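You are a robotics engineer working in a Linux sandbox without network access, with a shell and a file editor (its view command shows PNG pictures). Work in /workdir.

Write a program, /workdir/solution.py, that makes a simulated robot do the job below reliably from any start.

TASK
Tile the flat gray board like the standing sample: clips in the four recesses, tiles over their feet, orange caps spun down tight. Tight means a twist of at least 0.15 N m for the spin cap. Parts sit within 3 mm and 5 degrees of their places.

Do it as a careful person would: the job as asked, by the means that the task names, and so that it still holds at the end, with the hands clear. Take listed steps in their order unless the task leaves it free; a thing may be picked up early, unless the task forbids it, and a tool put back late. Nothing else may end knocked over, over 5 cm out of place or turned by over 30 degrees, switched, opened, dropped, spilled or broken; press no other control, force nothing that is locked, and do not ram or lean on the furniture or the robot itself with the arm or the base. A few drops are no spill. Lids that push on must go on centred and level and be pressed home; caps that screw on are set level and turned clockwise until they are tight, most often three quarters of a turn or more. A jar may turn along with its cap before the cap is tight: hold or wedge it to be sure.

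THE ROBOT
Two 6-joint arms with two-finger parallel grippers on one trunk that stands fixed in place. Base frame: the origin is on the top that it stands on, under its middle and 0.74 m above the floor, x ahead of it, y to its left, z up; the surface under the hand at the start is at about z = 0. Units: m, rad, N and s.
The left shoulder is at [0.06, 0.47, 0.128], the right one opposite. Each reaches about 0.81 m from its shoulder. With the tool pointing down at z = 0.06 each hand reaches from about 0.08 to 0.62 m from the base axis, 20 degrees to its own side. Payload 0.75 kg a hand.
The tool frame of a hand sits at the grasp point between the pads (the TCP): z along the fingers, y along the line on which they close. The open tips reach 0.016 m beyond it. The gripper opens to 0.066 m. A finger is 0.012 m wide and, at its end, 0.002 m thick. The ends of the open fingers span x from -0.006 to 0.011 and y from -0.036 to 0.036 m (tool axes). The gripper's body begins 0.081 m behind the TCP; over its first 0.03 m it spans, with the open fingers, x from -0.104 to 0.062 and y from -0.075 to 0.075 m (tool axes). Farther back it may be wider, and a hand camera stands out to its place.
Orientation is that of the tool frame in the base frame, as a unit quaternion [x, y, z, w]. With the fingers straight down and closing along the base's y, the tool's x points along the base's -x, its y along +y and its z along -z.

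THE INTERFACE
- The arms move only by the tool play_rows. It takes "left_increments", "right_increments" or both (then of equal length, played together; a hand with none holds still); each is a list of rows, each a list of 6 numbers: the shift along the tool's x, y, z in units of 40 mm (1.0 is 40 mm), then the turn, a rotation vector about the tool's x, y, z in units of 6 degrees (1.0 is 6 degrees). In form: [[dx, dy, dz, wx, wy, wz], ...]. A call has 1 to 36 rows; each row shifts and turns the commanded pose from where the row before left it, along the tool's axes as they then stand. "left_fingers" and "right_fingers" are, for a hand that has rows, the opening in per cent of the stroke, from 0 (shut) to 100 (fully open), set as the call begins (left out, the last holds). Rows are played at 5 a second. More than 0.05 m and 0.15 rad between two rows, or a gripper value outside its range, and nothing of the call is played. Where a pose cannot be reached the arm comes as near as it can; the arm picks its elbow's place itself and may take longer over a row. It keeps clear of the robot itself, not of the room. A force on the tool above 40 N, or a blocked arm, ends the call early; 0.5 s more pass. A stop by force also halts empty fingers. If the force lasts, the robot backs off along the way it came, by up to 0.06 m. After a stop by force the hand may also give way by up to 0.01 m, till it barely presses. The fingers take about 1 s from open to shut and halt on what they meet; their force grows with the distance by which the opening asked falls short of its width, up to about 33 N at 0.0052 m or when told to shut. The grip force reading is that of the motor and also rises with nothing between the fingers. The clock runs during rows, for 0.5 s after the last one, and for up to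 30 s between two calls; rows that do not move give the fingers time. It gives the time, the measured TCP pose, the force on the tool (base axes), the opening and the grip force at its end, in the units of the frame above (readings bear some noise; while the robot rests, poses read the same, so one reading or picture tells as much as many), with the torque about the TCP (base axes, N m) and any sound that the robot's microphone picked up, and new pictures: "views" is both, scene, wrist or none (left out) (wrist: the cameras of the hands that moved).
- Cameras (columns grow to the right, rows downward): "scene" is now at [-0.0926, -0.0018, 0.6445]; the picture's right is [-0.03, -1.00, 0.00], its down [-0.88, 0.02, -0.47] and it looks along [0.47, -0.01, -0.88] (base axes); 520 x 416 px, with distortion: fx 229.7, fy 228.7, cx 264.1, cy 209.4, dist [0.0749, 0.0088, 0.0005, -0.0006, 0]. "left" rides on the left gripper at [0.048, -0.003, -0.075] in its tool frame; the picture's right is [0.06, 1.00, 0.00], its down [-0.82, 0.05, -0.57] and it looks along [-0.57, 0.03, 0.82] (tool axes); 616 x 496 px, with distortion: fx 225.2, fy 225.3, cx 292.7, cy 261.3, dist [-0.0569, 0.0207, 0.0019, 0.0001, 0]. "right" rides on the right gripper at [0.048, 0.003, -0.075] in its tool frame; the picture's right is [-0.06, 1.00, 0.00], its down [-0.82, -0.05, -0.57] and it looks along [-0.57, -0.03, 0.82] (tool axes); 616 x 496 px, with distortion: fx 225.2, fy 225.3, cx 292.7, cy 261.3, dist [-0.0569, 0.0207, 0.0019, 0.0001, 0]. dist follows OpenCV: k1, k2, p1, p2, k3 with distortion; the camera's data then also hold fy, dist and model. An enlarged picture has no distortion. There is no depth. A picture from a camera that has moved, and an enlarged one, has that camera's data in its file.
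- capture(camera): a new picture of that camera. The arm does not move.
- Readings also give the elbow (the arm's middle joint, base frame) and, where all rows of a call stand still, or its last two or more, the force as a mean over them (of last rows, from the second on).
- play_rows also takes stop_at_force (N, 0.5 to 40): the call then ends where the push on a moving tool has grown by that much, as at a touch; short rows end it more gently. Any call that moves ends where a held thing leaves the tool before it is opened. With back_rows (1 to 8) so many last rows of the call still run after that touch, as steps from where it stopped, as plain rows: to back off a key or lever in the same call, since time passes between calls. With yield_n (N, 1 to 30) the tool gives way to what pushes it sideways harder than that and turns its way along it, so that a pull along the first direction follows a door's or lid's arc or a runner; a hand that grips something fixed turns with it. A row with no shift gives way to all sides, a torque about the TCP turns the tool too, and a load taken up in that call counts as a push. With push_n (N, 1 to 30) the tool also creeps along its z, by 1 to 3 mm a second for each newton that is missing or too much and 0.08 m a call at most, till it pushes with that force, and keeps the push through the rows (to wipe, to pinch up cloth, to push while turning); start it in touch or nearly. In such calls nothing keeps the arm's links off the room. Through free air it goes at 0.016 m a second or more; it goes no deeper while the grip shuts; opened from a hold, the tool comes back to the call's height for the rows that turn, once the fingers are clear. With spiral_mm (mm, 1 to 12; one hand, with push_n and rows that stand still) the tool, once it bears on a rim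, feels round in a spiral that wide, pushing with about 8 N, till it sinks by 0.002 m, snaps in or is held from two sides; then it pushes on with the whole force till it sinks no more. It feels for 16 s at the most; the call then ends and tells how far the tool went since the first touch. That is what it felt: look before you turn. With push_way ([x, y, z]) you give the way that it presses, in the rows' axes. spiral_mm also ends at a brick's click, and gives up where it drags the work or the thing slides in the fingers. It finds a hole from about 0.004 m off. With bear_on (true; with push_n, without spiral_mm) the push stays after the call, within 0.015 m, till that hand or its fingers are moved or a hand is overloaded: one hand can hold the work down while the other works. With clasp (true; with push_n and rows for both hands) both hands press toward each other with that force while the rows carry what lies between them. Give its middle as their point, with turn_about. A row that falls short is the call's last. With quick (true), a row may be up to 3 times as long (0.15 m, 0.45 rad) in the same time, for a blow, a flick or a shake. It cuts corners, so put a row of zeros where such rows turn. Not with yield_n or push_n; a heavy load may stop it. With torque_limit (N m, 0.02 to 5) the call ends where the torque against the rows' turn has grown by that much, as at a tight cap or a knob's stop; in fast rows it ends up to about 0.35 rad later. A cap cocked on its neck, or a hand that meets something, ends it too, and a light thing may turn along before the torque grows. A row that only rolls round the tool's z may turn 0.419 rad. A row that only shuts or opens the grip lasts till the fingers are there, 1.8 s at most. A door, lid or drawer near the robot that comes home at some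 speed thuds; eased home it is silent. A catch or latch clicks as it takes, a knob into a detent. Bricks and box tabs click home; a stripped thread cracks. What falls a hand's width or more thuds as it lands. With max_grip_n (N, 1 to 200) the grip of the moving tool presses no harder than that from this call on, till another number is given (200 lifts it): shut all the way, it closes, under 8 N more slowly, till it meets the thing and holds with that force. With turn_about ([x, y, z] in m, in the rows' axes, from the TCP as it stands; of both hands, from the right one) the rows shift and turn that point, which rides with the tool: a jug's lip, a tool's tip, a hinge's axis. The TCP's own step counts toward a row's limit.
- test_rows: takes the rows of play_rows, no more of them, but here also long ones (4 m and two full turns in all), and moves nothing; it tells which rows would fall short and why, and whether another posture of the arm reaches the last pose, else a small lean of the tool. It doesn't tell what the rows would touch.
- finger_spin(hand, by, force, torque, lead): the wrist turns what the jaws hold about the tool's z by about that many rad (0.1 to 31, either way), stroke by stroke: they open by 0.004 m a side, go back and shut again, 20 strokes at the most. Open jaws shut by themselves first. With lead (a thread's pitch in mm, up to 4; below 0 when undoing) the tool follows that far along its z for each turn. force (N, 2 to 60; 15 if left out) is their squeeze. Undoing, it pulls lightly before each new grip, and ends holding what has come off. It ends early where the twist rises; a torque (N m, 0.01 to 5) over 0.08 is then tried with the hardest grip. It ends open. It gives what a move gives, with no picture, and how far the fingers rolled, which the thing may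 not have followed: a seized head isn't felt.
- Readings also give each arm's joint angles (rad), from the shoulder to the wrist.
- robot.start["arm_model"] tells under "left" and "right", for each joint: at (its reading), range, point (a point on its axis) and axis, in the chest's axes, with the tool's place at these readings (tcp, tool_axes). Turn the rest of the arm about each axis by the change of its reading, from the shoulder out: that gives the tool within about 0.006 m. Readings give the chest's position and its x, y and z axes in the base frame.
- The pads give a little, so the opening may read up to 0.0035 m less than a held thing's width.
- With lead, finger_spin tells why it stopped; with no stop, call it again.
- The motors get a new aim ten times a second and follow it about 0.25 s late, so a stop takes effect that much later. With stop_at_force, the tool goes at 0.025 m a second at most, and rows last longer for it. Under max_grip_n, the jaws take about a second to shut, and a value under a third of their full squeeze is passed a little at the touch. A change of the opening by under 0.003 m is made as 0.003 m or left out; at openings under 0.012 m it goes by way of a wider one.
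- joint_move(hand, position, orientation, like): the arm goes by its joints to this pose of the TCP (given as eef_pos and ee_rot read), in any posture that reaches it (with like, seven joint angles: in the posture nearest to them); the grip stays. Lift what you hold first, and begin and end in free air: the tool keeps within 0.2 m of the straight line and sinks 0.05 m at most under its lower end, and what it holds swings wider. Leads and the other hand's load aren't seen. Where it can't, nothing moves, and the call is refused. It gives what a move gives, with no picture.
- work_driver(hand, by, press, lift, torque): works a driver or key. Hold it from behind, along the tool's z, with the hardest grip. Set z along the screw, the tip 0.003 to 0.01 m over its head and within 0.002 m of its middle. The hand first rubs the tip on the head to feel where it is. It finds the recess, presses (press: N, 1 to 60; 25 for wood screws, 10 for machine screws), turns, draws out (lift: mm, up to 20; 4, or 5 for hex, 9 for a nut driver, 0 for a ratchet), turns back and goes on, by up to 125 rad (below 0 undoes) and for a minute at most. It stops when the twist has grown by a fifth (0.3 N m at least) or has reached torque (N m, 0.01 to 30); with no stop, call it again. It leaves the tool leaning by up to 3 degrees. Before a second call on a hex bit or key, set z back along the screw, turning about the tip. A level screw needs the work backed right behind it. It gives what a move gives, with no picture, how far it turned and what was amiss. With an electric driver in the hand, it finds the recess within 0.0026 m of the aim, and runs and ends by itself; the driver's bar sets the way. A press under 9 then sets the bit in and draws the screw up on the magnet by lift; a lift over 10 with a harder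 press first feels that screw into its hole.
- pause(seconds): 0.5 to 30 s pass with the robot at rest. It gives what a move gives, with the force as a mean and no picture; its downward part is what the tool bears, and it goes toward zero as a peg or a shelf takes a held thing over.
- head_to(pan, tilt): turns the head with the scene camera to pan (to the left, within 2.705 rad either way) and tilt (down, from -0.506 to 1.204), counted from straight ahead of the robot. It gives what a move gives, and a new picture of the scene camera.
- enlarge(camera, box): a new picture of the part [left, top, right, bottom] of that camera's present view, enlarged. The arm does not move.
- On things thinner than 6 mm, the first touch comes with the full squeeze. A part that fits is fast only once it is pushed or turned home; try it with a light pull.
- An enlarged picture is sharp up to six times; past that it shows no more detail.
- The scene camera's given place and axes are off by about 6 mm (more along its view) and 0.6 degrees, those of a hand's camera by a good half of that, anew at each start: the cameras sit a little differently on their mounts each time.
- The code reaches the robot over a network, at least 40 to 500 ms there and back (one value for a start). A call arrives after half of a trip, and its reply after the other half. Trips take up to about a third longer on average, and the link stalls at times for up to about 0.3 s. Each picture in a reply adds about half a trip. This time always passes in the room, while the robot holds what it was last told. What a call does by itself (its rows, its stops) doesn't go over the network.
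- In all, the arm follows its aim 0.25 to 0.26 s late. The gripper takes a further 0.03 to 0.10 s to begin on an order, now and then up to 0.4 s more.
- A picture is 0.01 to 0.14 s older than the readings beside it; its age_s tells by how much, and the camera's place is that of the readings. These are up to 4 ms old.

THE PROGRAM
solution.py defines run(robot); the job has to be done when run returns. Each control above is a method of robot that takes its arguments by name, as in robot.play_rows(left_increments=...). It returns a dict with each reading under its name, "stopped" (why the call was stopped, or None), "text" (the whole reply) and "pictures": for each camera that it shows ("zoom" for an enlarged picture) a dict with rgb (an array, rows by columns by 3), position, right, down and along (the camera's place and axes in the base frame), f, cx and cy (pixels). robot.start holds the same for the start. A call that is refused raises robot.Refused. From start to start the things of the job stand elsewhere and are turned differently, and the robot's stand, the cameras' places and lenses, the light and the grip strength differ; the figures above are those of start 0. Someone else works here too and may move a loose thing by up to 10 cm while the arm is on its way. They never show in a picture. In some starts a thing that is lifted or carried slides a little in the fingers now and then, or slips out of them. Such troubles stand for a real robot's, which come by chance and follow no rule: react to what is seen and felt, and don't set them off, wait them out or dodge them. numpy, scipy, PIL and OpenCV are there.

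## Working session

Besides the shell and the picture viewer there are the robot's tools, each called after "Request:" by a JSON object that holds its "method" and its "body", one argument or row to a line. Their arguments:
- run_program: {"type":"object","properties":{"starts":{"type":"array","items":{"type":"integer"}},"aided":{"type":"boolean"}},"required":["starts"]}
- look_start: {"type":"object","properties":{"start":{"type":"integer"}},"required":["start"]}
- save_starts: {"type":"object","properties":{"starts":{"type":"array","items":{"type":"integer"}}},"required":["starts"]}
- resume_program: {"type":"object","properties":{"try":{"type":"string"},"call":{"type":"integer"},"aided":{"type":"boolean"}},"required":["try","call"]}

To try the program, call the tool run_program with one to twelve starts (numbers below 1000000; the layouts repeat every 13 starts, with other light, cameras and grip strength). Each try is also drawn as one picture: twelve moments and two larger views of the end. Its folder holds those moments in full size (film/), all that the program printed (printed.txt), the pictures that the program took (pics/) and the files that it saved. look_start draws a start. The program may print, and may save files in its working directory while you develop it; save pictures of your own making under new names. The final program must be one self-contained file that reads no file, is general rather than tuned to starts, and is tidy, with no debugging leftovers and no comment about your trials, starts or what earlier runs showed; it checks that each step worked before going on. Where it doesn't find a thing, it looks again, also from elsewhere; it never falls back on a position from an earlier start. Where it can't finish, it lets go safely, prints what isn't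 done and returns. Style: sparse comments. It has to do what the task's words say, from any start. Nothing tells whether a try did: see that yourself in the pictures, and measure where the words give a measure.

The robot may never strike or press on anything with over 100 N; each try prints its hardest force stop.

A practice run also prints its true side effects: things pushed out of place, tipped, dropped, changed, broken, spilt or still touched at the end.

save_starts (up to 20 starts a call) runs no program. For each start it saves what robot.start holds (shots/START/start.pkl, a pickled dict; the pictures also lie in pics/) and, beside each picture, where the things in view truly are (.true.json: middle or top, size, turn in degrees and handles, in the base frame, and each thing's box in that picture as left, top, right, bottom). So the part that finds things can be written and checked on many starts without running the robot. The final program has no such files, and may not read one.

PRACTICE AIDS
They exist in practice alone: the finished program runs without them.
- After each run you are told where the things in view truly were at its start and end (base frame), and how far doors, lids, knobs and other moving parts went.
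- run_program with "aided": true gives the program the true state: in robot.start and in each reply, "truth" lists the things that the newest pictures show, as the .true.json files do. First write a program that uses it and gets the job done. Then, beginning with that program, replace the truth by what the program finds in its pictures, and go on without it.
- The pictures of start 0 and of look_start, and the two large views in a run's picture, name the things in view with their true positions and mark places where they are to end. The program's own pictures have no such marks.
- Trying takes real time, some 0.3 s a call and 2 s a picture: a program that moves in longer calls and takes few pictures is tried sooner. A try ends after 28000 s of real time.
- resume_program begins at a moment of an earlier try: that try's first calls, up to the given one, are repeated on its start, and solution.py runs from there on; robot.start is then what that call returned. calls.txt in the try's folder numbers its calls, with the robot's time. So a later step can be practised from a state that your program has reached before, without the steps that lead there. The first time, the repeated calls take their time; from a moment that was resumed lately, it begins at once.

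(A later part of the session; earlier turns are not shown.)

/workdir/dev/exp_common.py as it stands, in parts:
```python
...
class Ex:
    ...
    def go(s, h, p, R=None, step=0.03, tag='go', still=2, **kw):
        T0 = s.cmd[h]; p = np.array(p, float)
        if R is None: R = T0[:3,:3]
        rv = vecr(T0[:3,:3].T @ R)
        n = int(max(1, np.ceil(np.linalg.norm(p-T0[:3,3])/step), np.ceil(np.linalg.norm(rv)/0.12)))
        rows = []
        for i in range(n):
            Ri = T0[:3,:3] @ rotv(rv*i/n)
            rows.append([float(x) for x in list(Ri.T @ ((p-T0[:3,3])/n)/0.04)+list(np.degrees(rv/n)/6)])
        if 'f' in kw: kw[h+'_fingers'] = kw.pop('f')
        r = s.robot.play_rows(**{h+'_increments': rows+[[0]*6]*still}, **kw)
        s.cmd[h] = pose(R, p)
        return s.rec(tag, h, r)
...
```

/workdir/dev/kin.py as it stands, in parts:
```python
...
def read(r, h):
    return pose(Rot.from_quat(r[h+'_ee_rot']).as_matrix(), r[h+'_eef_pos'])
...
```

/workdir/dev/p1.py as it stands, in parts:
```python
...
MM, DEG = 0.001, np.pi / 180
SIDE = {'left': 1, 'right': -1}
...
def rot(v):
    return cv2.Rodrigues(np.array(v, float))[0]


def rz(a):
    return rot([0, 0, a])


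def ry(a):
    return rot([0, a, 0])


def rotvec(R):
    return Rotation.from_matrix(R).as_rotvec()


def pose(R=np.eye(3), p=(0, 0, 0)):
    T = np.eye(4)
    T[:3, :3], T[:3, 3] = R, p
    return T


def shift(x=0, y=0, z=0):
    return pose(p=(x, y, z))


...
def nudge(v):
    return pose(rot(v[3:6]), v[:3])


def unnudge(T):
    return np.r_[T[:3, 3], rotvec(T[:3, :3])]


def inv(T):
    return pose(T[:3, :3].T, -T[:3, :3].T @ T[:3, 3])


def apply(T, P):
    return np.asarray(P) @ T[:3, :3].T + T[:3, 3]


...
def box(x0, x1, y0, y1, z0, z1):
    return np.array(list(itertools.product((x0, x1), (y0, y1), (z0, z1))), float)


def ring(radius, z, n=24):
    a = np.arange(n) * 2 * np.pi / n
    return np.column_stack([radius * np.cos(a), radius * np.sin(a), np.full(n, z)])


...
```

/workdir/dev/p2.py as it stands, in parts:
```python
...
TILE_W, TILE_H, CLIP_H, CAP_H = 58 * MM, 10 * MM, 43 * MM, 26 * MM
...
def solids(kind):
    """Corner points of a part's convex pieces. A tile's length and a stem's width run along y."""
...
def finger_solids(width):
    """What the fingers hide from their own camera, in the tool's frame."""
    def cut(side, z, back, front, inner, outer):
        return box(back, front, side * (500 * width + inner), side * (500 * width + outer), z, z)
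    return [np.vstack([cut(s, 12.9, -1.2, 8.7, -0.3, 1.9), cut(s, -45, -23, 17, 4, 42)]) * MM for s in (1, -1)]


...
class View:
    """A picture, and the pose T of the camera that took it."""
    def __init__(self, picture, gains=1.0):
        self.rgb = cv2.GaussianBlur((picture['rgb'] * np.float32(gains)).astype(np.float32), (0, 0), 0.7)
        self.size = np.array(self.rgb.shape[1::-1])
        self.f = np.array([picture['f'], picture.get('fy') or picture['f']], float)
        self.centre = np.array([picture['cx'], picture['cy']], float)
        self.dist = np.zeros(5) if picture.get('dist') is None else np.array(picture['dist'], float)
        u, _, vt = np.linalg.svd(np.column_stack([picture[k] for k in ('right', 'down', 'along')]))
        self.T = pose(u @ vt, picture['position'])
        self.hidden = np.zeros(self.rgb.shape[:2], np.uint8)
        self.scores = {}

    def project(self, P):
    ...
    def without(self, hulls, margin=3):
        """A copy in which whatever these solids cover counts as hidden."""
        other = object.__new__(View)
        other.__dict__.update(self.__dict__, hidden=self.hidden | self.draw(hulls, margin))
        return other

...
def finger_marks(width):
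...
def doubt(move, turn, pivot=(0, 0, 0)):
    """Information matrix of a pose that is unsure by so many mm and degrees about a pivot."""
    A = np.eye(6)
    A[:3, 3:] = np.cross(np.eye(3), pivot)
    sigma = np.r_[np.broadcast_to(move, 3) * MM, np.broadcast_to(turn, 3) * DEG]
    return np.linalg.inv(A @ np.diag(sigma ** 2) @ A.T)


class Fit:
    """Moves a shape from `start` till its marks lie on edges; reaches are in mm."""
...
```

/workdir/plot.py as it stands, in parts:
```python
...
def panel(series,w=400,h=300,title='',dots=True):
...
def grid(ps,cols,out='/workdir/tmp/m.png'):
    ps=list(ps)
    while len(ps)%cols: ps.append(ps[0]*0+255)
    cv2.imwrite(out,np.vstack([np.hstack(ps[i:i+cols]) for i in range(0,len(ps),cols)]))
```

View /workdir/start0/pics/000_scene.png

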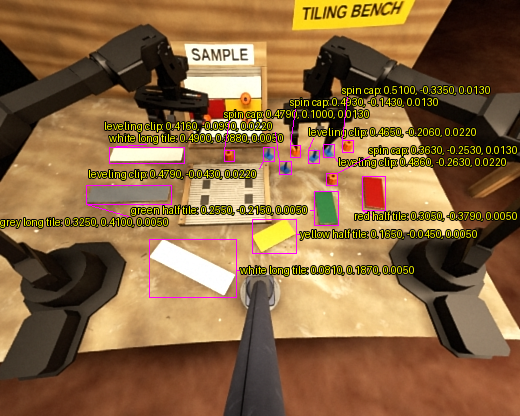

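```bash
cd /workdir && python3 - <<'E'
import json
for s in range(13):
    th=json.load(open(f'shots/{s}/pics/000_scene.true.json'))['things']
    print(s,' | '.join('%s %d,%d,%d'%(t['name'].split()[0][:4] if 'tile' in t['name'] else t['name'].split()[1],t['centre'][0]*1000,t['centre'][1]*1000,t['yaw']) for t in sorted(th,key=lambda t:t['name'])))
E
cat tmp/g6.py tmp/g7.py | head -120; ls runs/006_start1/pics | head -80
```

```text
0 gree 255,-215,0 | grey 325,410,-90 | clip 465,-206,-134 | clip 479,-43,137 | clip 486,-263,108 | clip 416,-99,-52 | red 305,-379,169 | cap 363,-253,38 | cap 479,100,-147 | cap 493,-143,138 | cap 510,-335,-76 | whit 81,187,62 | whit 490,388,90 | yell 165,-45,-63
1 gree 255,-315,0 | grey 325,310,-90 | clip 373,-153,-91 | clip 463,-83,103 | clip 317,-199,124 | clip 410,-199,118 | red 376,-382,-105 | cap 563,-229,-165 | cap 183,-34,-14 | cap 420,-262,47 | cap 456,-481,101 | whit 114,221,-115 | whit 521,301,-118 | yell 202,-225,10
2 gree 255,-215,0 | grey 325,410,-90 | clip 183,132,-47 | clip 351,-70,120 | clip 352,-124,101 | clip 641,-268,-7 | red 195,-383,105 | cap 453,45,152 | cap 111,-111,0 | cap 593,-132,104 | cap 476,-276,-14 | whit 79,264,-5 | whit 485,396,-84 | yell 247,-134,1
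3 gree 255,-415,0 | grey 325,210,-90 | clip 179,-266,40 | clip 74,-293,-167 | clip 329,-489,-118 | clip 426,-570,-86 | red 458,-479,93 | cap 476,5,-16 | cap 468,-290,-28 | cap 467,-172,-179 | cap 298,-620,-140 | whit 168,152,91 | whit 494,208,-114 | yell 299,-293,-18
4 gree 255,-215,0 | grey 325,410,-90 | clip 370,-67,-113 | clip 155,-186,56 | clip 276,-76,-41 | clip 91,-325,124 | red 310,-385,55 | cap 525,-337,-38 | cap 386,-267,-156 | cap 466,-20,-52 | cap 568,-176,45 | whit 90,239,-39 | whit 464,471,-93 | yell 151,-86,20
5 gree 205,-365,0 | grey 275,260,-90 | clip 191,109,-177 | clip 399,-147,-174 | clip 122,-58,-81 | clip 331,-578,-35 | red 337,-486,1 | cap 356,-263,161 | cap 531,-475,-27 | cap 513,-276,-14 | cap 555,-385,-126 | whit 108,257,-17 | whit 528,323,-35 | yell 160,-263,-17
6 gree 255,-315,0 | grey 325,310,-90 | clip 456,-36,-157 | clip 525,-497,124 | clip 321,-216,-25 | clip 496,-365,-86 | red 250,-489,64 | cap 136,40,72 | cap 62,-304,63 | cap 458,-102,-56 | cap 618,-271,148 | whit 133,216,-82 | whit 502,281,136 | yell 188,-184,127
7 gree 255,-315,0 | grey 325,310,-90 | clip 457,31,-59 | clip 493,-442,169 | clip 540,-353,-164 | clip 465,-141,35 | red 280,-430,-162 | cap 456,110,-51 | cap 131,-59,-137 | cap 660,-375,-176 | cap 474,-268,95 | whit 49,227,-47 | whit 506,225,7 | yell 271,-208,59
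8 gree 255,-215,0 | grey 325,410,-90 | clip 496,-208,130 | clip 376,-269,55 | clip 555,-304,-20 | clip 268,-292,-171 | red 412,-433,163 | cap 436,-146,150 | cap 459,19,-1 | cap 255,-75,124 | cap 528,-112,-137 | whit 225,411,93 | whit 490,394,-32 | yell 137,-89,31
9 gree 255,-315,0 | grey 325,310,-90 | clip 183,-85,-45 | clip 427,-554,167 | clip 523,-419,124 | clip 451,-334,-116 | red 285,-409,178 | cap 454,71,-120 | cap 356,-192,72 | cap 451,-185,147 | cap 453,-272,71 | whit 129,287,13 | whit 443,362,-69 | yell 195,-218,-21
10 gree 255,-415,0 | grey 325,210,-90 | clip 465,-56,-141 | clip 520,-422,-23 | clip 378,-509,113 | clip 372,-440,164 | red 254,-539,152 | cap 443,-347,0 | cap 513,-619,49 | cap 416,-263,-141 | cap 522,-327,174 | whit 151,180,-179 | whit 511,231,-176 | yell 156,-249,-42
11 gree 255,-415,0 | grey 325,210,-90 | clip 540,-452,-129 | clip 408,-593,38 | clip 78,-308,114 | clip 55,-244,77 | red 174,-620,171 | cap 461,-208,175 | cap 432,-508,49 | cap 499,-339,138 | cap 361,-522,147 | whit 130,200,-32 | whit 465,225,-106 | yell 326,-278,3
12 gree 255,-315,0 | grey 325,310,-90 | clip 180,-68,-139 | clip 397,-179,136 | clip 346,-243,3 | clip 561,-264,160 | red 274,-429,-179 | cap 401,-412,122 | cap 460,-118,-19 | cap 474,-178,99 | cap 556,-358,-110 | whit 86,243,119 | whit 534,350,158 | yell 234,-219,-7
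exec(open('tmp/g2.py').read().split("if __name__")[0])
L=pickle.load(open('runs/006_start1/log.pkl','rb'))
cal={}
for f in ('tmp/poses_1.pkl',):
  O=pickle.load(open(f,'rb'))
  for h in SIDE:
    Dd=[o for o in O if o[1]==h and o[7]<0.5 and o[8]<0.5]
    X=np.mean([o[5] for o in Dd],0)
    def model(x,Tr,h=h,X=X):
        q=ik(h,Tr);return pose(rotv(x[6:9]),x[9:12])@fk(h,q+x[:6])@pose(rotv(x[12:15]),x[15:18])@X
    sd=np.r_[[.03]*6,[.01]*3,[.005]*3,[.006]*3,[.003]*3]
    def res(x):
        out=[]
        for o in Dd:
            A=model(x,o[3])@inv(X);B=o[6]@inv(X)
            out.append(np.r_[(A[:3,3]-B[:3,3])*1000,np.degrees(vecr(A[:3,:3]@B[:3,:3].T))])
        return np.array(out)
    s=least_squares(lambda x:np.r_[(res(x*sd)/[.2,.2,.2,.05,.05,.05]).ravel(),x],np.zeros(18));x=s.x*sd
    print(h,res(x).std(0));cal[h]=(x,X,model)
out={}
last=None
for i,(tag,h,cmd,r) in enumerate(L):
    if 'left_eef_pos' in r: last=r
    for k,p in r.get('pictures',{}).items():
        v=View(p)
        hh=min(SIDE,key=lambda a:np.linalg.norm(v.T[:3,3]-last[a+'_eef_pos']))
        if np.linalg.norm(v.T[:3,3]-last[hh+'_eef_pos'])>0.12: continue
        x,X,model=cal[hh];T=model(x,read(last,hh))
        if tag in('cal','zoom','fing'):
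            try:
                T2,a,b,nr,sd=fit(v,[.32,0],T);print(i,tag,k,(T2-T)[:3,3]*1000,np.degrees(vecr(T[:3,:3].T@T2[:3,:3])),a,b)
            except Exception: pass
        out[i]=(p,T,hh,{a:cal[a][2](cal[a][0],read(last,a))@inv(cal[a][1]) for a in SIDE})
pickle.dump(out,open('tmp/views6.pkl','wb'))
exec(open('dev/kin.py').read()); exec(open('dev/vis0.py').read())
import pickle
W=pickle.load(open('tmp/views6.pkl','rb'))
def rect(i,O,ux,uy,xr,yr,gam=0.7,size=460,tick=5):
    p,T=W[i][:2];v=View(p);res=(xr[1]-xr[0])/size
    X,Y=np.meshgrid(np.arange(size)*res+xr[0],yr[1]-np.arange(size)*res)
    P=np.array(O)+(X[...,None]*ux+Y[...,None]*uy)/1000
    uv=v.proj(P,T).astype(np.float32);im=cv2.remap(v.rgb,uv[...,0],uv[...,1],cv2.INTER_CUBIC)
    im=(255*(im/255.)**gam).astype(np.uint8)[...,::-1].copy();o=im.copy()
    for t in range(-200,200,tick):
        x=int((t-xr[0])/res);y=int((yr[1]-t)/res)
        cv2.line(o,(x,0),(x,size),(0,255,0));cv2.line(o,(0,y),(size,y),(0,255,0))
        if t%(2*tick)==0: cv2.putText(im,str(t),(x-8,12),0,.4,(255,255,255));cv2.putText(im,str(t),(0,y+4),0,.4,(255,255,255))
    return cv2.addWeighted(im,.8,o,.2,0)
ims=[]
T=W[18][3]['left'];ims.append(rect(18,T[:3,3]-T[:3,0]*0.003,T[:3,1],-T[:3,2],(10,60),(-20,30)))
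T=W[21][3]['left'];ims.append(rect(21,T[:3,3]-T[:3,1]*0.035,T[:3,0],-T[:3,2],(-25,25),(-20,30)))
c=np.array([.317,-.199,0]);a=np.radians(124);ex=np.array([np.cos(a),np.sin(a),0]);ey=np.array([-np.sin(a),np.cos(a),0]);ez=np.array([0,0,1.])
ims.append(rect(26,c+ey*.001,ex,ez,(-25,25),(-2,48)))
ims.append(rect(30,c-ex*.0045,ey,ez,(-25,25),(-2,48)))
ims.append(rect(28,c+ez*.003,ex,ey,(-25,25),(-25,25)))
c=np.array([.183,-.034,0])
ims.append(rect(36,c+ez*.026,np.array([1,0,0.]),np.array([0,1,0.]),(-25,25),(-25,25)))
ims.append(rect(38,c,np.array([1,0,0.]),ez,(-25,25),(-12,38)))
ims.append(rect(43,[0,0.14,0],np.array([1,0,0.]),ez,(400,700),(-10,290),tick=20))
T=W[44][1]
ims[-1]=rect(44,[0,-0.14,0],np.array([1,0,0.]),ez,(400,700),(-10,290),tick=200)
def rect2(i,O,ux,uy):
    return rect(i,O,ux,uy,(-100,200),(-10,290),tick=20)
ims[-1]=rect2(44,[.5,-0.14,0],np.array([1,0,0.]),ez)
cv2.imwrite('tmp/m.png',np.vstack([np.hstack(ims[:4]),np.hstack(ims[4:])]))
000_left.json
000_left.png
000_right.json
000_right.png
000_scene.json
000_scene.png
004_scene.json
004_scene.png
005_scene.json
005_scene.png
006_scene.json
006_scene.png
007_scene.json
007_scene.png
008_right.json
008_right.png
009_right.json
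009_right.png
011_right.json
011_right.png
012_right.json
012_right.png
013_right.json
013_right.png
015_right.json
015_right.png
017_right.json
017_right.png
019_zoom.json
019_zoom.png
020_right.json
020_right.png
021_left.json
021_left.png
023_right.json
023_right.png
024_zoom.json
024_zoom.png
025_left.json
025_left.png
026_right.json
026_right.png
027_zoom.json
027_zoom.png
030_right.json
030_right.png
031_zoom.json
031_zoom.png
032_right.json
032_right.png
033_zoom.json
033_zoom.png
035_right.json
035_right.png
036_zoom.json
036_zoom.png
037_right.json
037_right.png
039_zoom.json
039_zoom.png
040_right.json
040_right.png
042_zoom.json
042_zoom.png
043_right.json
043_right.png
044_zoom.json
044_zoom.png
045_right.json
045_right.png
047_zoom.json
047_zoom.png
048_right.json
048_right.png
049_zoom.json
049_zoom.png
050_right.json
050_right.png
052_zoom.json
052_zoom.png
```

```bash
cd /workdir && cat runs/006_start1/pics/017_right.json; echo; cat runs/006_start1/pics/019_zoom.json; echo; cat runs/006_start1/calls.txt | head -24 | cut -c1-220; python3 - <<'E'
import pickle,numpy as np
for s in range(0,33,3):
    d=pickle.load(open(f'shots/{s}/start.pkl','rb'))
    print(s,d['chest position'],d['left_eef_pos'],d['right_eef_pos'],d['head pan, tilt'],d['pictures']['left']['f'],d['pictures']['right']['f'],d['pictures']['left']['rgb'].shape)
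print(d.keys())
L=pickle.load(open('runs/006_start1/log.pkl','rb'))
print(L[1][3]['text'])
E
cat tmp/c1.py
```

```text
{"position": [0.318, -0.127, 0.1373], "right": [-0.9978, 0.066, -0.0063], "down": [0.05, 0.8121, 0.5813], "along": [0.0435, 0.5797, -0.8136], "f": 225.2, "cx": 292.7, "cy": 261.3, "fy": 225.3, "dist": [-0.0569, 0.0207, 0.0019, 0.0001, 0], "model": "radial", "age_s": 0.09}
{"position": [0.318, -0.127, 0.1373], "right": [-0.9978, 0.066, -0.0062], "down": [0.0501, 0.8121, 0.5812], "along": [0.0434, 0.5796, -0.8137], "f": 614.6, "cx": 315.7, "cy": 325.2, "age_s": 0.076}
1 3.6 s play_rows
2 6.6 s play_rows
3 8.6 s head_to
4 11.4 s head_to
5 13.1 s head_to
6 14.6 s head_to
7 18.3 s play_rows
8 22.3 s play_rows
9 24.4 s play_rows
10 26.7 s play_rows
11 28.9 s play_rows
12 34.4 s play_rows
13 39.9 s play_rows
14 40.1 s enlarge
15 41.9 s play_rows
16 45.8 s play_rows
17 46.0 s capture
18 46.2 s enlarge
19 50.1 s play_rows
20 50.4 s capture
21 50.6 s enlarge
22 54.5 s play_rows
23 57.3 s play_rows
24 57.5 s enlarge
0 [-0.0001, 0.0001, 0.128] [0.3731, 0.1855, 0.2143] [0.3251, -0.1359, 0.2149] [-0.026, 1.077] 225.2 225.2 (496, 616, 3)
3 [0.0, -0.0, 0.128] [0.3954, 0.4692, 0.2032] [0.3799, -0.4578, 0.3026] [-0.302, 1.075] 225.2 225.2 (496, 616, 3)
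6 [0.0001, -0.0001, 0.1279] [0.2885, 0.01, 0.2133] [0.3014, -0.2896, 0.3247] [-0.112, 0.946] 225.2 225.2 (496, 616, 3)
9 [0.0, 0.0001, 0.128] [0.2877, 0.0068, 0.2136] [0.3038, -0.288, 0.326] [-0.052, 1.103] 225.2 225.2 (496, 616, 3)
12 [0.0001, 0.0002, 0.1279] [0.3486, 0.0499, 0.2132] [0.284, -0.2105, 0.2816] [-0.068, 1.114] 225.2 225.2 (496, 616, 3)
15 [-0.0, 0.0, 0.1281] [0.3366, 0.1058, 0.259] [0.3091, -0.1687, 0.2356] [-0.058, 1.052] 225.2 225.2 (496, 616, 3)
18 [0.0, 0.0002, 0.1281] [0.288, -0.0071, 0.2129] [0.3171, -0.3967, 0.2468] [-0.222, 1.114] 225.2 225.2 (496, 616, 3)
21 [0.0001, -0.0, 0.128] [0.3407, 0.0892, 0.2143] [0.2623, -0.1206, 0.2916] [0.084, 1.044] 225.2 225.2 (496, 616, 3)
24 [0.0, -0.0001, 0.1281] [0.3961, 0.4705, 0.2487] [0.3053, -0.4365, 0.2551] [-0.305, 1.079] 225.2 225.2 (496, 616, 3)
27 [0.0001, -0.0, 0.1278] [0.347, 0.0606, 0.2132] [0.3052, -0.1776, 0.2904] [0.117, 0.932] 225.2 225.2 (496, 616, 3)
30 [-0.0001, -0.0001, 0.1281] [0.3335, 0.1138, 0.2508] [0.3239, -0.1402, 0.2453] [-0.028, 1.093] 225.2 225.2 (496, 616, 3)
dict_keys(['stopped', 'text', 't', 'left_eef_pos', 'left_ee_rot', 'left_ft_force', 'left_torque', 'left_gripper_width', 'left_grip_force', 'left_joint angles', 'left_elbow', 'right_eef_pos', 'right_ee_rot', 'right_ft_force', 'right_torque', 'right_gripper_width', 'right_grip_force', 'right_joint angles', 'right_elbow', 'chest position', 'chest axes', 'head pan, tilt', 'pictures', 'arm_model'])
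t: 3.6
left_eef_pos: [0.3016, 0.4495, 0.2482]
left_ee_rot: [-0.001, 1.0, -0.005, 0.0]
left_ft_force: [2.7, -1.4, -0.4]
left_mean force: [2.51, -0.64, 1.27]
left_torque: [0.02, -0.11, 0.0]
left_gripper_width: 0.0659
left_grip_force: 0.1
left_joint angles: [0.075, -0.384, 0.0, 1.89, 0.01, 1.635, 0.077]
left_elbow: [0.003, 0.4738, 0.4291]
right_eef_pos: [0.2955, -0.1939, 0.2966]
right_ee_rot: [-0.003, 1.0, -0.004, -0.004]
right_ft_force: [0.3, 0.4, 0.3]
right_mean force: [-0.08, -0.29, -0.45]
right_torque: [0.0, -0.01, -0.04]
right_gripper_width: 0.0659
right_grip_force: 0.1
right_joint angles: [0.864, 0.047, 0.0, 1.283, 0.002, 1.824, 0.859]
right_elbow: [0.108, -0.4139, 0.425]
left joints allow a turn about the tool's z of: [3.142, -2.967]
chest position: [-0.0, 0.0001, 0.1282]
chest axes: [[1.0, 0.0, 0.0], [0.0, 1.0, 0.0], [0.0, 0.0, 1.0]]
head pan, tilt: [-0.105, 0.969]
exec(open('dev/kin.py').read()); exec(open('dev/vis0.py').read())
import pickle,json,sys;sys.path.insert(0,'.')
from plot import *
S={}
thumbs=[]
for s in range(33):
    d=pickle.load(open(f'shots/{s}/start.pkl','rb'))
    if s>=13: thumbs.append(cv2.resize(np.hstack([cv2.resize(d['pictures'][c]['rgb'],(520,416)) for c in ('scene','right')]),(460,184),interpolation=cv2.INTER_AREA)[...,::-1])
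    for c in ('scene','left','right'):
        v=View(d['pictures'][c]);hsv=cv2.cvtColor(v.img/255,cv2.COLOR_RGB2HSV)
        th=json.load(open(f'shots/{s}/pics/000_{c}.true.json'))['things']
        for t in th:
            b=t.get('box',[0,0,0,0]);u,w=(b[0]+b[2])//2,(b[1]+b[3])//2
            if min(b[2]-b[0],b[3]-b[1])<9 or b[0]<2 or b[1]<2 or b[2]>v.w-3 or b[3]>v.h-3: continue
            k=max(1,min(b[2]-b[0],b[3]-b[1])//5)
            px=hsv[w-k:w+k+1,u-k:u+k+1].reshape(-1,3).copy();px[:,0]=(px[:,0]+60)%360-60
            m=np.median(px,0)
            if m[2]>0.15: S.setdefault(t['name'],[]).append(m)
        if c=='scene':
            y0=[t for t in th if 'grey' in t['name']][0]['centre']
            for nm,P in (('board',[0,0,.016]),('rail',[0,.131,.021]),('table',[-.2,-.0,0]),('table',[.1,.4,0]),('table',[-.1,-.4,0])):
                u,w=v.proj(np.array([y0[0]-.005,y0[1]-.31,0])+P).astype(int)
                if nm=='rail': px=hsv[w,u-4:u+5];m=px[px[:,1].argmax()]
                else: m=np.median(hsv[w-3:w+4,u-3:u+4].reshape(-1,3),0)
                S.setdefault(nm,[]).append(m)
np.set_printoptions(precision=2,suppress=True,linewidth=170)
for k,a in S.items():
    a=np.array(a);print('%-18s'%k,len(a),*[np.percentile(a[:,i],[1,5,50,95,99]) for i in range(3)])
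grid(thumbs,4)
```

```bash
cd /workdir && cat > tmp/t2.py <<'E'
exec(open('dev/p1.py').read()+open('dev/p2.py').read())
import pickle
np.set_printoptions(precision=2,suppress=True,linewidth=170)
W=pickle.load(open('tmp/views6.pkl','rb'))
B=shift(.32,0,0)
for off in (0,0.5):
    Ts=[]
    for i in (13,14):
        p,T=W[i][:2];v=View(p);v.T=inv(B)@T;v.centre-=off
        v=v.without([apply(inv(B)@W[i][3]['right'],s) for s in finger_solids(.066)])
        f=Fit([v],board_marks,np.eye(4),doubt(5,2),(2,1.5,1,1))
        print(off,i,unnudge(f.T)*[1e3,1e3,1e3,57,57,57],f.share,f.count)
        Ts.append(inv(f.T)@v.T)
    print(unnudge(inv(Ts[0])@Ts[1])*[1e3,1e3,1e3,57,57,57])
L=pickle.load(open('runs/004_start1/log.pkl','rb'))
print([(i,l[0]) for i,l in enumerate(L) if 'zoom' in l[3].get('pictures',{})])
E
python3 tmp/t2.py
```

```text
0 13 [ 0.16  0.14  0.31  0.1   0.01 -0.01] 1.0 757
0 14 [-0.03  0.33  0.48  0.2   0.03  0.03] 0.9537953795379538 289
[-0.06  0.08 -0.02  0.1  -0.04  0.02]
0.5 13 [-0.19  0.43  0.57  0.17  0.03  0.06] 1.0 754
0.5 14 [-0.16  0.43  0.57  0.21  0.05  0.05] 0.9506578947368421 289
[ 0.07  0.15 -0.02  0.04 -0.01 -0.02]
[(4, 'zoom'), (5, 'zoom'), (6, 'zoom'), (7, 'zoom'), (8, 'zoom'), (59, 'zoom'), (61, 'zoom'), (63, 'zoom'), (115, 'zoom'), (117, 'zoom'), (119, 'zoom')]
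```

```bash
cd /workdir && sed -i "s/self.centre = np.array(\[picture\['cx'\], picture\['cy'\]\], float)/self.centre = np.array([picture['cx'], picture['cy']]) - 0.5/" dev/p2.py && cat > dev/p3.py <<'E'


# ---------------------------------------------------------------- keeping clear

TIP = shift(3 * MM, 0, 16 * MM)
OPEN = 66 * MM


def block(T, x, y, z, radius=0.0):
    """An obstacle: a box with these bounds in the frame T, grown sideways by a radius."""
    bounds = np.array([x, y, z], float)
    return inv(T @ pose(p=bounds.mean(1))), np.ptp(bounds, axis=1) / 2, radius


def blocks_of(kind, T):
    if kind == 'cap':
        return [block(T, (0, 0), (0, 0), (0, 5 * MM), 18 * MM), block(T, (0, 0), (0, 0), (0, CAP_H), 14 * MM)]
    return [block(T, *zip(s.min(0), s.max(0))) for s in solids(kind)]


def clearance(blocks, P):
    frames, half, radius = (np.array(a) for a in zip(*blocks))
    Q = abs(P @ frames[:, :3, :3].transpose(0, 2, 1) + frames[:, None, :3, 3]) - half[:, None]
    Q = np.maximum(Q, 0)
    return np.hypot(np.maximum(np.hypot(Q[..., 0], Q[..., 1]) - radius[:, None], 0), Q[..., 2]).min()


def lattice(low, high, step):
    """Points on the faces of a box."""
    axes = [np.linspace(a, b, int(np.ceil(abs(b - a) / step)) + 1) for a, b in zip(low, high)]
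    P = np.array(list(itertools.product(*axes)))
    return P[(np.isclose(P, low) | np.isclose(P, high)).any(1)]


FINGER = np.vstack([lattice((-2 - 0.42 * h, 0, 16 - h), (9 + 0.15 * h, 2 + 0.62 * h, 16 - h), 5 + h / 6)
                    for h in (0, 4, 8, 13, 19, 26, 34, 44, 58)]) * MM
BODY = np.vstack([lattice((-104, -75, -131), (62, 75, -81), 26), box(30, 62, -22, 22, -60, -60),
                  ring(50, -170, 8), ring(50, -220, 8)]) * MM


def finger_points(width):
    P = FINGER + [0, width / 2, 0]
    return np.vstack([P, P * [1, -1, 1]])


def part_points(kind):
    if kind == 'cap':
        return np.vstack(solids(kind) + [ring(9 * MM, 0, 8)])
    return np.vstack([lattice(s.min(0), s.max(0), 10 * MM) for s in solids(kind)])


def hand_clear(blocks, tool, width, margin):
    return (clearance(blocks, apply(tool, finger_points(width))) > margin
            and clearance(blocks, apply(tool, BODY)) > 12 * MM)


# ---------------------------------------------------------------- the arms

UPPER_ARM, FOREARM, HAND, ELBOW_SET = np.hypot(0.0595, 0.3), 0.3, 0.1997, np.arctan2(0.0595, 0.3)
LOWEST = np.array([-2.9, -1.7, ELBOW_SET + 0.36, -2.9, 0.25, -2.85])
HIGHEST = np.array([2.9, 1.15, 3.0, 2.9, 2.1, 2.85])


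def forward(q):
    """The tool's pose in the shoulder's frame at these joint angles."""
    return (pose(rz(q[0]) @ ry(q[1])) @ pose(ry(q[2]), (0.0595, 0, 0.3))
            @ pose(rz(q[3]) @ ry(q[4]) @ rz(q[5]), (0, 0, FOREARM)) @ shift(z=HAND))


def joints(T):
    x, y, z = T[:3, 3] - HAND * T[:3, 2]
    bend = np.arccos(np.clip((x * x + y * y + z * z - UPPER_ARM ** 2 - FOREARM ** 2) / (2 * UPPER_ARM * FOREARM), -1, 1))
    swing = np.arctan2(y, x)
    lift = np.arctan2(np.hypot(x, y), z) - np.arctan2(FOREARM * np.sin(bend), UPPER_ARM + FOREARM * np.cos(bend))
    M = (rz(swing) @ ry(lift + bend)).T @ T[:3, :3]
    return np.array([swing, lift - ELBOW_SET, bend + ELBOW_SET, np.arctan2(M[1, 2], M[0, 2]),
                     np.arccos(np.clip(M[2, 2], -1, 1)), np.arctan2(M[2, 1], -M[2, 0])])


def between(A, B, step, turn=0.12):
    """Poses on the straight way from A to B, without A."""
    v = rotvec(A[:3, :3].T @ B[:3, :3])
    count = int(max(1, np.ceil(np.linalg.norm(B[:3, 3] - A[:3, 3]) / step), np.ceil(np.linalg.norm(v) / turn)))
    return [pose(A[:3, :3] @ rot(v * k), A[:3, 3] + (B[:3, 3] - A[:3, 3]) * k) for k in np.arange(1, count + 1) / count]


class Arm:
    """One arm, with a model that turns what its motors read into true poses in the board's frame."""

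    SPREAD = np.r_[[8 * MM] * 3, [0.015] * 3, [0.04] * 6, [2 * MM] * 3, [0.01] * 3]

    def __init__(self, robot, hand):
        self.robot, self.hand = robot, hand
        self.mounting = shift(0.06, 0.47 * SIDE[hand], 0.128)
        self.shoulder = self.mounting
        self.errors, self.fix, self.sightings = np.zeros(18), np.eye(4), []
        self.gains, self.held, self.opening = 1.0, None, OPEN
        self.note(robot.start)
        self.aim = self.goal = self.q
        self.mount = inv(self.mounting @ forward(self.q)) @ View(robot.start['pictures'][hand]).T

    def note(self, reply):
        R = Rotation.from_quat(reply[self.hand + '_ee_rot']).as_matrix()
        self.q = joints(inv(self.mounting) @ pose(R, reply[self.hand + '_eef_pos']))
        self.width, self.force = reply[self.hand + '_gripper_width'], np.array(reply[self.hand + '_ft_force'])
        self.reply = reply

    def model(self, q, errors):
        return self.shoulder @ nudge(errors[:6]) @ forward(q + errors[6:12]) @ nudge(errors[12:])

    @property
    def tool(self):
        return self.fix @ self.model(self.q, self.errors)

    def joints_for(self, T):
        e = self.errors
        return joints(inv(self.fix @ self.shoulder @ nudge(e[:6])) @ T @ inv(nudge(e[12:]))) - e[6:12]

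    def reaches(self, T, spare=0.0):
        q = self.joints_for(T)
        return (q > LOWEST + spare).all() and (q < HIGHEST - spare).all()

    def learn(self, fit):
        """Refits the model, given where the board appeared to be in a view taken with this hand."""
        self.sightings.append((self.q, inv(fit.T) @ self.tool))

        def residuals(x):
            errors = x * self.SPREAD
            return np.concatenate([x] + [unnudge(inv(seen) @ self.model(q, errors)) / np.repeat([0.3 * MM, 0.1 * DEG], 3)
                                         for q, seen in self.sightings])
        self.errors = least_squares(residuals, self.errors / self.SPREAD).x * self.SPREAD
        self.fix = np.eye(4)

    def play(self, aims, **options):
        """Sends the motors through these joint angles; tells whether they were played to the end."""
        poses = [forward(q) for q in [self.aim] + list(aims)]
        rows = [(unnudge(inv(A) @ B) / np.repeat([40 * MM, 6 * DEG], 3)).tolist() for A, B in zip(poses, poses[1:])]
        for first in range(0, len(rows), 36):
            reply = self.robot.play_rows(**{self.hand + '_increments': rows[first:first + 36],
                                            self.hand + '_fingers': 100 * self.opening / OPEN}, **options)
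            self.note(reply)
            if reply['stopped'] or 'out of reach' in reply['text']:
                self.aim = self.goal = self.q
                return False
        self.aim = aims[-1]
        return True

    def follow(self, poses, **options):
        """Goes through true poses, leading the soft joints by as much as they last needed."""
        lead, goals = self.aim - self.goal, [self.joints_for(T) for T in poses]
        self.goal = goals[-1]
        return self.play([q + lead for q in goals], **options)

    def glide(self, T, step=15 * MM, **options):
        return self.follow(between(self.fix @ self.model(self.goal, self.errors), T, step), **options)

    def miss(self, T, point=TIP[:3, 3]):
        """How far a point of the tool is from where the pose T would have it, and by what turn."""
        return apply(self.tool, point) - apply(T, point), rotvec(self.tool[:3, :3] @ T[:3, :3].T)

    def settle(self, T, near=0.7 * MM, level=0.8 * DEG, point=TIP[:3, 3], tries=7):
        self.goal = self.joints_for(T)
        for _ in range(tries):
            move, turn = self.miss(T, point)
            if (abs(move) < near).all() and (abs(turn) < level).all():
                return True
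            if not self.play([self.aim + 0.8 * np.clip(self.goal - self.q, -0.04, 0.04)]):
                break
        return False

    def fingers(self, opening, **options):
        self.opening = opening
        self.play([self.aim] * 2, **options)

    def view(self, around=None):
        """A picture from the hand's camera; enlarged to hold the points `around`, if given."""
        camera = self.tool @ self.mount
        if around is None:
            picture = self.robot.capture(camera=self.hand)['pictures'][self.hand]
        else:
            wide = View(self.robot.start['pictures'][self.hand])
            wide.T = camera
            picture = enlarged(self.robot, self.hand, wide, around, 130)
        view = View(picture, self.gains)
        view.T = camera
        return view.without([apply(self.tool, s) for s in finger_solids(self.width)], int(view.f[0] / 75))


def enlarged(robot, camera, wide, P, least):
    uv = wide.project(P)
    size = np.minimum(wide.size * max((np.ptp(uv, axis=0) / wide.size).max(), least / wide.size[0]), wide.size)
    corner = np.clip((uv.min(0) + uv.max(0) - size) / 2, 0, wide.size - size)
    return robot.enlarge(camera=camera, box=np.r_[corner, corner + size].astype(int).tolist())['pictures']['zoom']
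E
cat > tmp/t3.py <<'E'
exec(open('dev/p1.py').read()+open('dev/p2.py').read()+open('dev/p3.py').read())
import pickle,types,time
np.set_printoptions(precision=2,suppress=True,linewidth=170)
U=[1e3,1e3,1e3,57.3,57.3,57.3]
print(len(FINGER),len(BODY))
for s in range(0,33):
    d=pickle.load(open(f'shots/{s}/start.pkl','rb'))
    for h in SIDE:
        a=Arm(types.SimpleNamespace(start=d),h)
        if s<2: print(a.q,d[h+'_joint angles'],a.mount[:3,3]*1000)
        v=View(d['pictures'][h]);v.T=a.mount
        f=Fit([v],finger_marks(a.width),np.eye(4),doubt(3,.4,a.mount[:3,3]),(7,5,3,2,1,1))
        m=inv(f.T)@a.mount
        print(s,h,m[:3,3]*1000,unnudge(f.T)[3:]*57.3,'%.2f'%f.share,f.count,f.sigma*U)
E
python3 tmp/t3.py
```

```text
116 162
[-0.74  0.23  1.31  0.    1.61 -0.73] [0.738, 0.232, 0.0, 1.314, 0.0, 1.614, 0.731] [ 46.78  -3.38 -74.69]
0 left [ 42.75  -2.6  -75.03] [0.09 0.03 0.24] 0.96 65 [0.09 0.12 0.24 0.31 0.36 0.19]
[0.9  0.24 1.3  0.   1.62 0.9 ] [0.899, 0.243, 0.0, 1.297, 0.002, 1.62, 0.895] [ 47.54   3.59 -75.08]
0 right [ 48.07   6.25 -73.03] [ 0.18 -0.11 -0.2 ] 1.00 68 [0.09 0.12 0.24 0.3  0.36 0.2 ]
[-0.96  0.54  0.83 -0.    1.79 -0.95] [0.956, 0.541, 0.0, 0.833, 0.0, 1.785, 0.949] [ 47.62  -3.74 -74.59]
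1 left [ 48.81  -2.93 -73.46] [ 0.02 -0.12  0.23] 0.99 67 [0.09 0.12 0.23 0.3  0.36 0.2 ]
[0.86 0.05 1.28 0.   1.82 0.86] [0.864, 0.047, 0.0, 1.283, 0.002, 1.824, 0.859] [ 47.08   3.28 -75.25]
1 right [ 47.53   0.65 -74.3 ] [-0.1  -0.09 -0.28] 0.99 67 [0.09 0.12 0.24 0.3  0.36 0.2 ]
2 left [ 42.7   -3.27 -75.55] [0.02 0.05 0.1 ] 1.00 68 [0.08 0.12 0.24 0.31 0.35 0.18]
2 right [ 49.66   1.35 -69.02] [-0.11 -0.16 -0.14] 1.00 68 [0.09 0.12 0.22 0.3  0.35 0.21]
3 left [ 46.93  -2.84 -74.69] [ 0.04 -0.1   0.02] 0.84 57 [0.11 0.14 0.26 0.32 0.37 0.2 ]
3 right [ 47.22   4.29 -81.47] [-0.03  0.05 -0.12] 1.00 68 [0.1  0.12 0.27 0.31 0.36 0.2 ]
4 left [ 46.81  -5.01 -72.47] [-0.15 -0.09  0.1 ] 0.97 66 [0.09 0.12 0.24 0.3  0.35 0.2 ]
4 right [ 47.03   0.5  -77.08] [-0.06 -0.07 -0.21] 1.00 68 [0.09 0.12 0.25 0.31 0.36 0.2 ]
5 left [ 48.01  -5.81 -68.21] [ 0.06 -0.15 -0.18] 1.00 68 [0.09 0.12 0.21 0.3  0.35 0.2 ]
5 right [ 49.61   0.02 -75.58] [-0.16 -0.12 -0.16] 1.00 68 [0.1  0.12 0.24 0.3  0.36 0.2 ]
6 left [ 47.5   -1.22 -74.51] [ 0.02 -0.1   0.04] 1.00 68 [0.09 0.12 0.23 0.3  0.36 0.2 ]
6 right [ 46.61   2.63 -72.87] [-0.12 -0.14  0.04] 0.97 66 [0.09 0.12 0.23 0.3  0.36 0.2 ]
7 left [ 47.79  -1.99 -76.58] [ 0.23 -0.09 -0.2 ] 1.00 68 [0.1  0.12 0.26 0.31 0.36 0.2 ]
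7 right [ 52.41   4.96 -77.81] [ 0.04 -0.15 -0.03] 1.00 68 [0.11 0.12 0.27 0.31 0.36 0.21]
8 left [ 47.05  -5.93 -77.42] [ 0.19 -0.06 -0.32] 1.00 68 [0.09 0.12 0.25 0.31 0.36 0.19]
8 right [ 45.72   7.2  -75.32] [ 0.08 -0.02  0.05] 1.00 68 [0.09 0.12 0.24 0.3  0.35 0.19]
9 left [ 47.21  -3.28 -76.24] [ 0.15 -0.04 -0.1 ] 1.00 68 [0.09 0.12 0.24 0.31 0.36 0.19]
9 right [ 43.82  -1.29 -71.94] [-0.2  -0.08 -0.24] 0.97 66 [0.09 0.12 0.22 0.3  0.36 0.19]
10 left [ 42.44  -2.85 -75.08] [-0.03  0.04  0.23] 0.85 58 [0.1  0.13 0.24 0.32 0.36 0.19]
10 right [ 46.55   3.91 -77.01] [ 0.15 -0.05 -0.31] 1.00 68 [0.09 0.12 0.24 0.3  0.36 0.19]
11 left [ 52.51  -4.04 -80.5 ] [-0.07 -0.08 -0.12] 0.90 61 [0.12 0.13 0.28 0.32 0.37 0.22]
11 right [ 42.9    2.89 -70.28] [ 0.05 -0.01 -0.33] 1.00 68 [0.08 0.12 0.22 0.3  0.35 0.18]
12 left [ 49.91  -4.09 -74.76] [ 0.15 -0.12 -0.15] 1.00 68 [0.1  0.12 0.24 0.3  0.36 0.2 ]
12 right [ 51.11   0.66 -76.99] [-0.11 -0.1  -0.03] 1.00 68 [0.1  0.12 0.25 0.31 0.36 0.21]
13 left [ 46.84  -0.25 -75.76] [0.11 0.06 0.07] 1.00 68 [0.09 0.12 0.24 0.31 0.36 0.19]
13 right [ 49.27  -1.98 -79.89] [-0.13 -0.06 -0.21] 1.00 68 [0.1  0.12 0.26 0.31 0.36 0.2 ]
14 left [ 50.99  -3.38 -78.4 ] [ 0.03 -0.04  0.04] 0.97 66 [0.1  0.12 0.26 0.31 0.36 0.21]
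14 right [ 51.05   2.64 -80.08] [ 0.02 -0.14 -0.22] 1.00 68 [0.1  0.12 0.27 0.31 0.36 0.21]
15 left [ 51.28  -5.73 -79.4 ] [ 0.   -0.07 -0.27] 1.00 68 [0.11 0.12 0.27 0.31 0.36 0.21]
15 right [ 49.9    1.96 -79.57] [-0.17 -0.05  0.01] 1.00 68 [0.1  0.12 0.26 0.31 0.36 0.2 ]
16 left [ 45.03  -3.21 -71.21] [ 0.12 -0.04 -0.21] 0.81 55 [0.1  0.14 0.25 0.32 0.37 0.19]
16 right [ 46.98   0.57 -75.75] [-0.03 -0.1  -0.37] 1.00 68 [0.09 0.12 0.24 0.3  0.36 0.2 ]
17 left [ 50.19  -5.33 -85.39] [ 0.17  0.   -0.37] 0.99 67 [0.11 0.12 0.3  0.31 0.37 0.21]
17 right [ 47.29   3.73 -78.67] [ 0.04 -0.03 -0.13] 1.00 68 [0.1  0.12 0.25 0.31 0.36 0.2 ]
18 left [ 43.16  -5.11 -74.43] [ 0.07  0.07 -0.2 ] 1.00 68 [0.09 0.12 0.24 0.31 0.35 0.18]
18 right [ 50.33   3.35 -81.41] [-0.04 -0.07  0.12] 1.00 68 [0.1  0.12 0.27 0.31 0.36 0.2 ]
19 left [ 45.    -1.42 -74.52] [ 0.08 -0.03 -0.03] 1.00 68 [0.09 0.12 0.24 0.3  0.36 0.19]
19 right [ 52.95   2.44 -81.32] [-0.16 -0.11  0.16] 1.00 68 [0.11 0.12 0.27 0.31 0.36 0.21]
20 left [ 43.44  -2.67 -72.58] [ 0.22 -0.   -0.23] 1.00 68 [0.08 0.12 0.23 0.3  0.35 0.18]
20 right [ 47.07   5.28 -70.72] [ 0.13 -0.11  0.06] 0.97 66 [0.09 0.12 0.22 0.3  0.35 0.2 ]
21 left [ 49.88  -3.43 -81.13] [ 0.08  0.01 -0.15] 1.00 68 [0.1  0.12 0.27 0.31 0.36 0.2 ]
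21 right [ 50.84   4.03 -82.29] [ 0.1  -0.02 -0.07] 1.00 68 [0.1  0.12 0.28 0.31 0.36 0.2 ]
22 left [ 47.39  -6.58 -83.23] [ 0.03  0.1  -0.09] 1.00 68 [0.1  0.12 0.28 0.31 0.36 0.19]
22 right [ 49.4    2.98 -79.61] [ 0.15 -0.12 -0.31] 1.00 68 [0.1  0.12 0.26 0.31 0.36 0.2 ]
23 left [ 48.37  -5.08 -81.33] [ 0.12  0.01 -0.16] 0.82 56 [0.12 0.14 0.3  0.33 0.37 0.2 ]
23 right [ 47.4    1.03 -73.23] [-0.02 -0.07 -0.27] 1.00 68 [0.09 0.12 0.23 0.3  0.36 0.2 ]
24 left [ 45.44  -5.5  -76.08] [-0.06 -0.02 -0.15] 0.79 54 [0.12 0.13 0.27 0.32 0.37 0.2 ]
24 right [ 47.12   0.72 -72.39] [-0.15 -0.13 -0.01] 1.00 68 [0.09 0.12 0.22 0.3  0.35 0.2 ]
25 left [ 51.12  -3.47 -80.7 ] [-0.09 -0.02  0.2 ] 0.99 67 [0.1  0.12 0.27 0.31 0.36 0.21]
25 right [ 46.8    1.77 -77.  ] [-0.2   0.02 -0.04] 1.00 68 [0.09 0.12 0.25 0.31 0.36 0.19]
26 left [ 49.84  -1.57 -77.49] [ 0.16 -0.07  0.04] 1.00 68 [0.1  0.12 0.25 0.31 0.36 0.2 ]
26 right [ 49.76   1.56 -74.96] [ 0.01 -0.11 -0.16] 1.00 68 [0.09 0.12 0.24 0.3  0.36 0.2 ]
27 left [ 45.49  -1.79 -72.95] [ 0.04 -0.05  0.11] 1.00 68 [0.09 0.12 0.23 0.3  0.35 0.19]
27 right [ 51.16   5.32 -82.94] [ 0.08 -0.08 -0.06] 1.00 68 [0.11 0.12 0.28 0.31 0.36 0.21]
28 left [ 42.77  -1.9  -72.87] [ 0.15  0.08 -0.2 ] 1.00 68 [0.08 0.12 0.22 0.3  0.35 0.18]
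28 right [ 48.75   4.12 -76.64] [ 0.12 -0.14 -0.14] 1.00 68 [0.1  0.12 0.25 0.31 0.36 0.2 ]
29 left [ 46.84  -0.67 -74.92] [ 0.13 -0.01 -0.12] 0.84 57 [0.11 0.14 0.25 0.32 0.37 0.2 ]
29 right [ 46.44   3.5  -75.2 ] [-0.   -0.01 -0.16] 0.99 67 [0.09 0.12 0.24 0.31 0.36 0.19]
30 left [ 54.45  -6.37 -81.51] [ 0.   -0.12 -0.1 ] 1.00 68 [0.11 0.12 0.28 0.31 0.36 0.22]
30 right [ 48.91   1.47 -75.31] [ 0.03 -0.09 -0.2 ] 0.97 66 [0.1  0.12 0.24 0.31 0.36 0.2 ]
31 left [ 41.07   1.35 -73.74] [0.07 0.09 0.3 ] 1.00 68 [0.08 0.12 0.23 0.3  0.35 0.18]
31 right [ 45.44   3.63 -79.19] [-0.05 -0.03  0.01] 1.00 68 [0.09 0.12 0.25 0.31 0.36 0.19]
32 left [ 46.53  -3.31 -71.39] [ 0.13 -0.09 -0.07] 0.99 67 [0.09 0.12 0.22 0.3  0.35 0.2 ]
32 right [ 48.07   7.4  -75.56] [ 0.02 -0.07  0.23] 1.00 68 [0.09 0.12 0.24 0.3  0.36 0.2 ]
```

```bash
cd /workdir && cat > tmp/t4.py <<'E'
exec(open('dev/p1.py').read()+open('dev/p2.py').read()+open('dev/p3.py').read())
import pickle,types,sys;sys.path.insert(0,'.')
from plot import *
L=pickle.load(open('runs/004_start1/log.pkl','rb'))
ps=[]
for h in SIDE:
    a=Arm(types.SimpleNamespace(start=L[0][3]),h);D=[];prev=a.q
    for tag,hh,cmd,r in L:
        if hh!=h or 't' not in r: continue
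        if 'out of reach' in r['text']: print('reach',tag); break
        a.note(r);qa=joints(inv(a.mounting)@cmd)
        D.append(np.r_[a.q-prev,qa-a.q,np.hypot(*forward(a.q)[:2,3])]);prev=a.q
    D=np.array(D);print(len(D))
    for j in range(6):
        S=[]
        for m in (D[:,j]>0.01,D[:,j]<-0.01,abs(D[:,j])<=0.01):
            o=np.argsort(D[m,12]);S.append((D[m,12][o],D[m,6+j][o]*1000))
        ps.append(panel(S,w=330,h=240,title=h+' j%d'%j))
grid(ps,3)
E
python3 tmp/t4.py
```

```text
54
54
```

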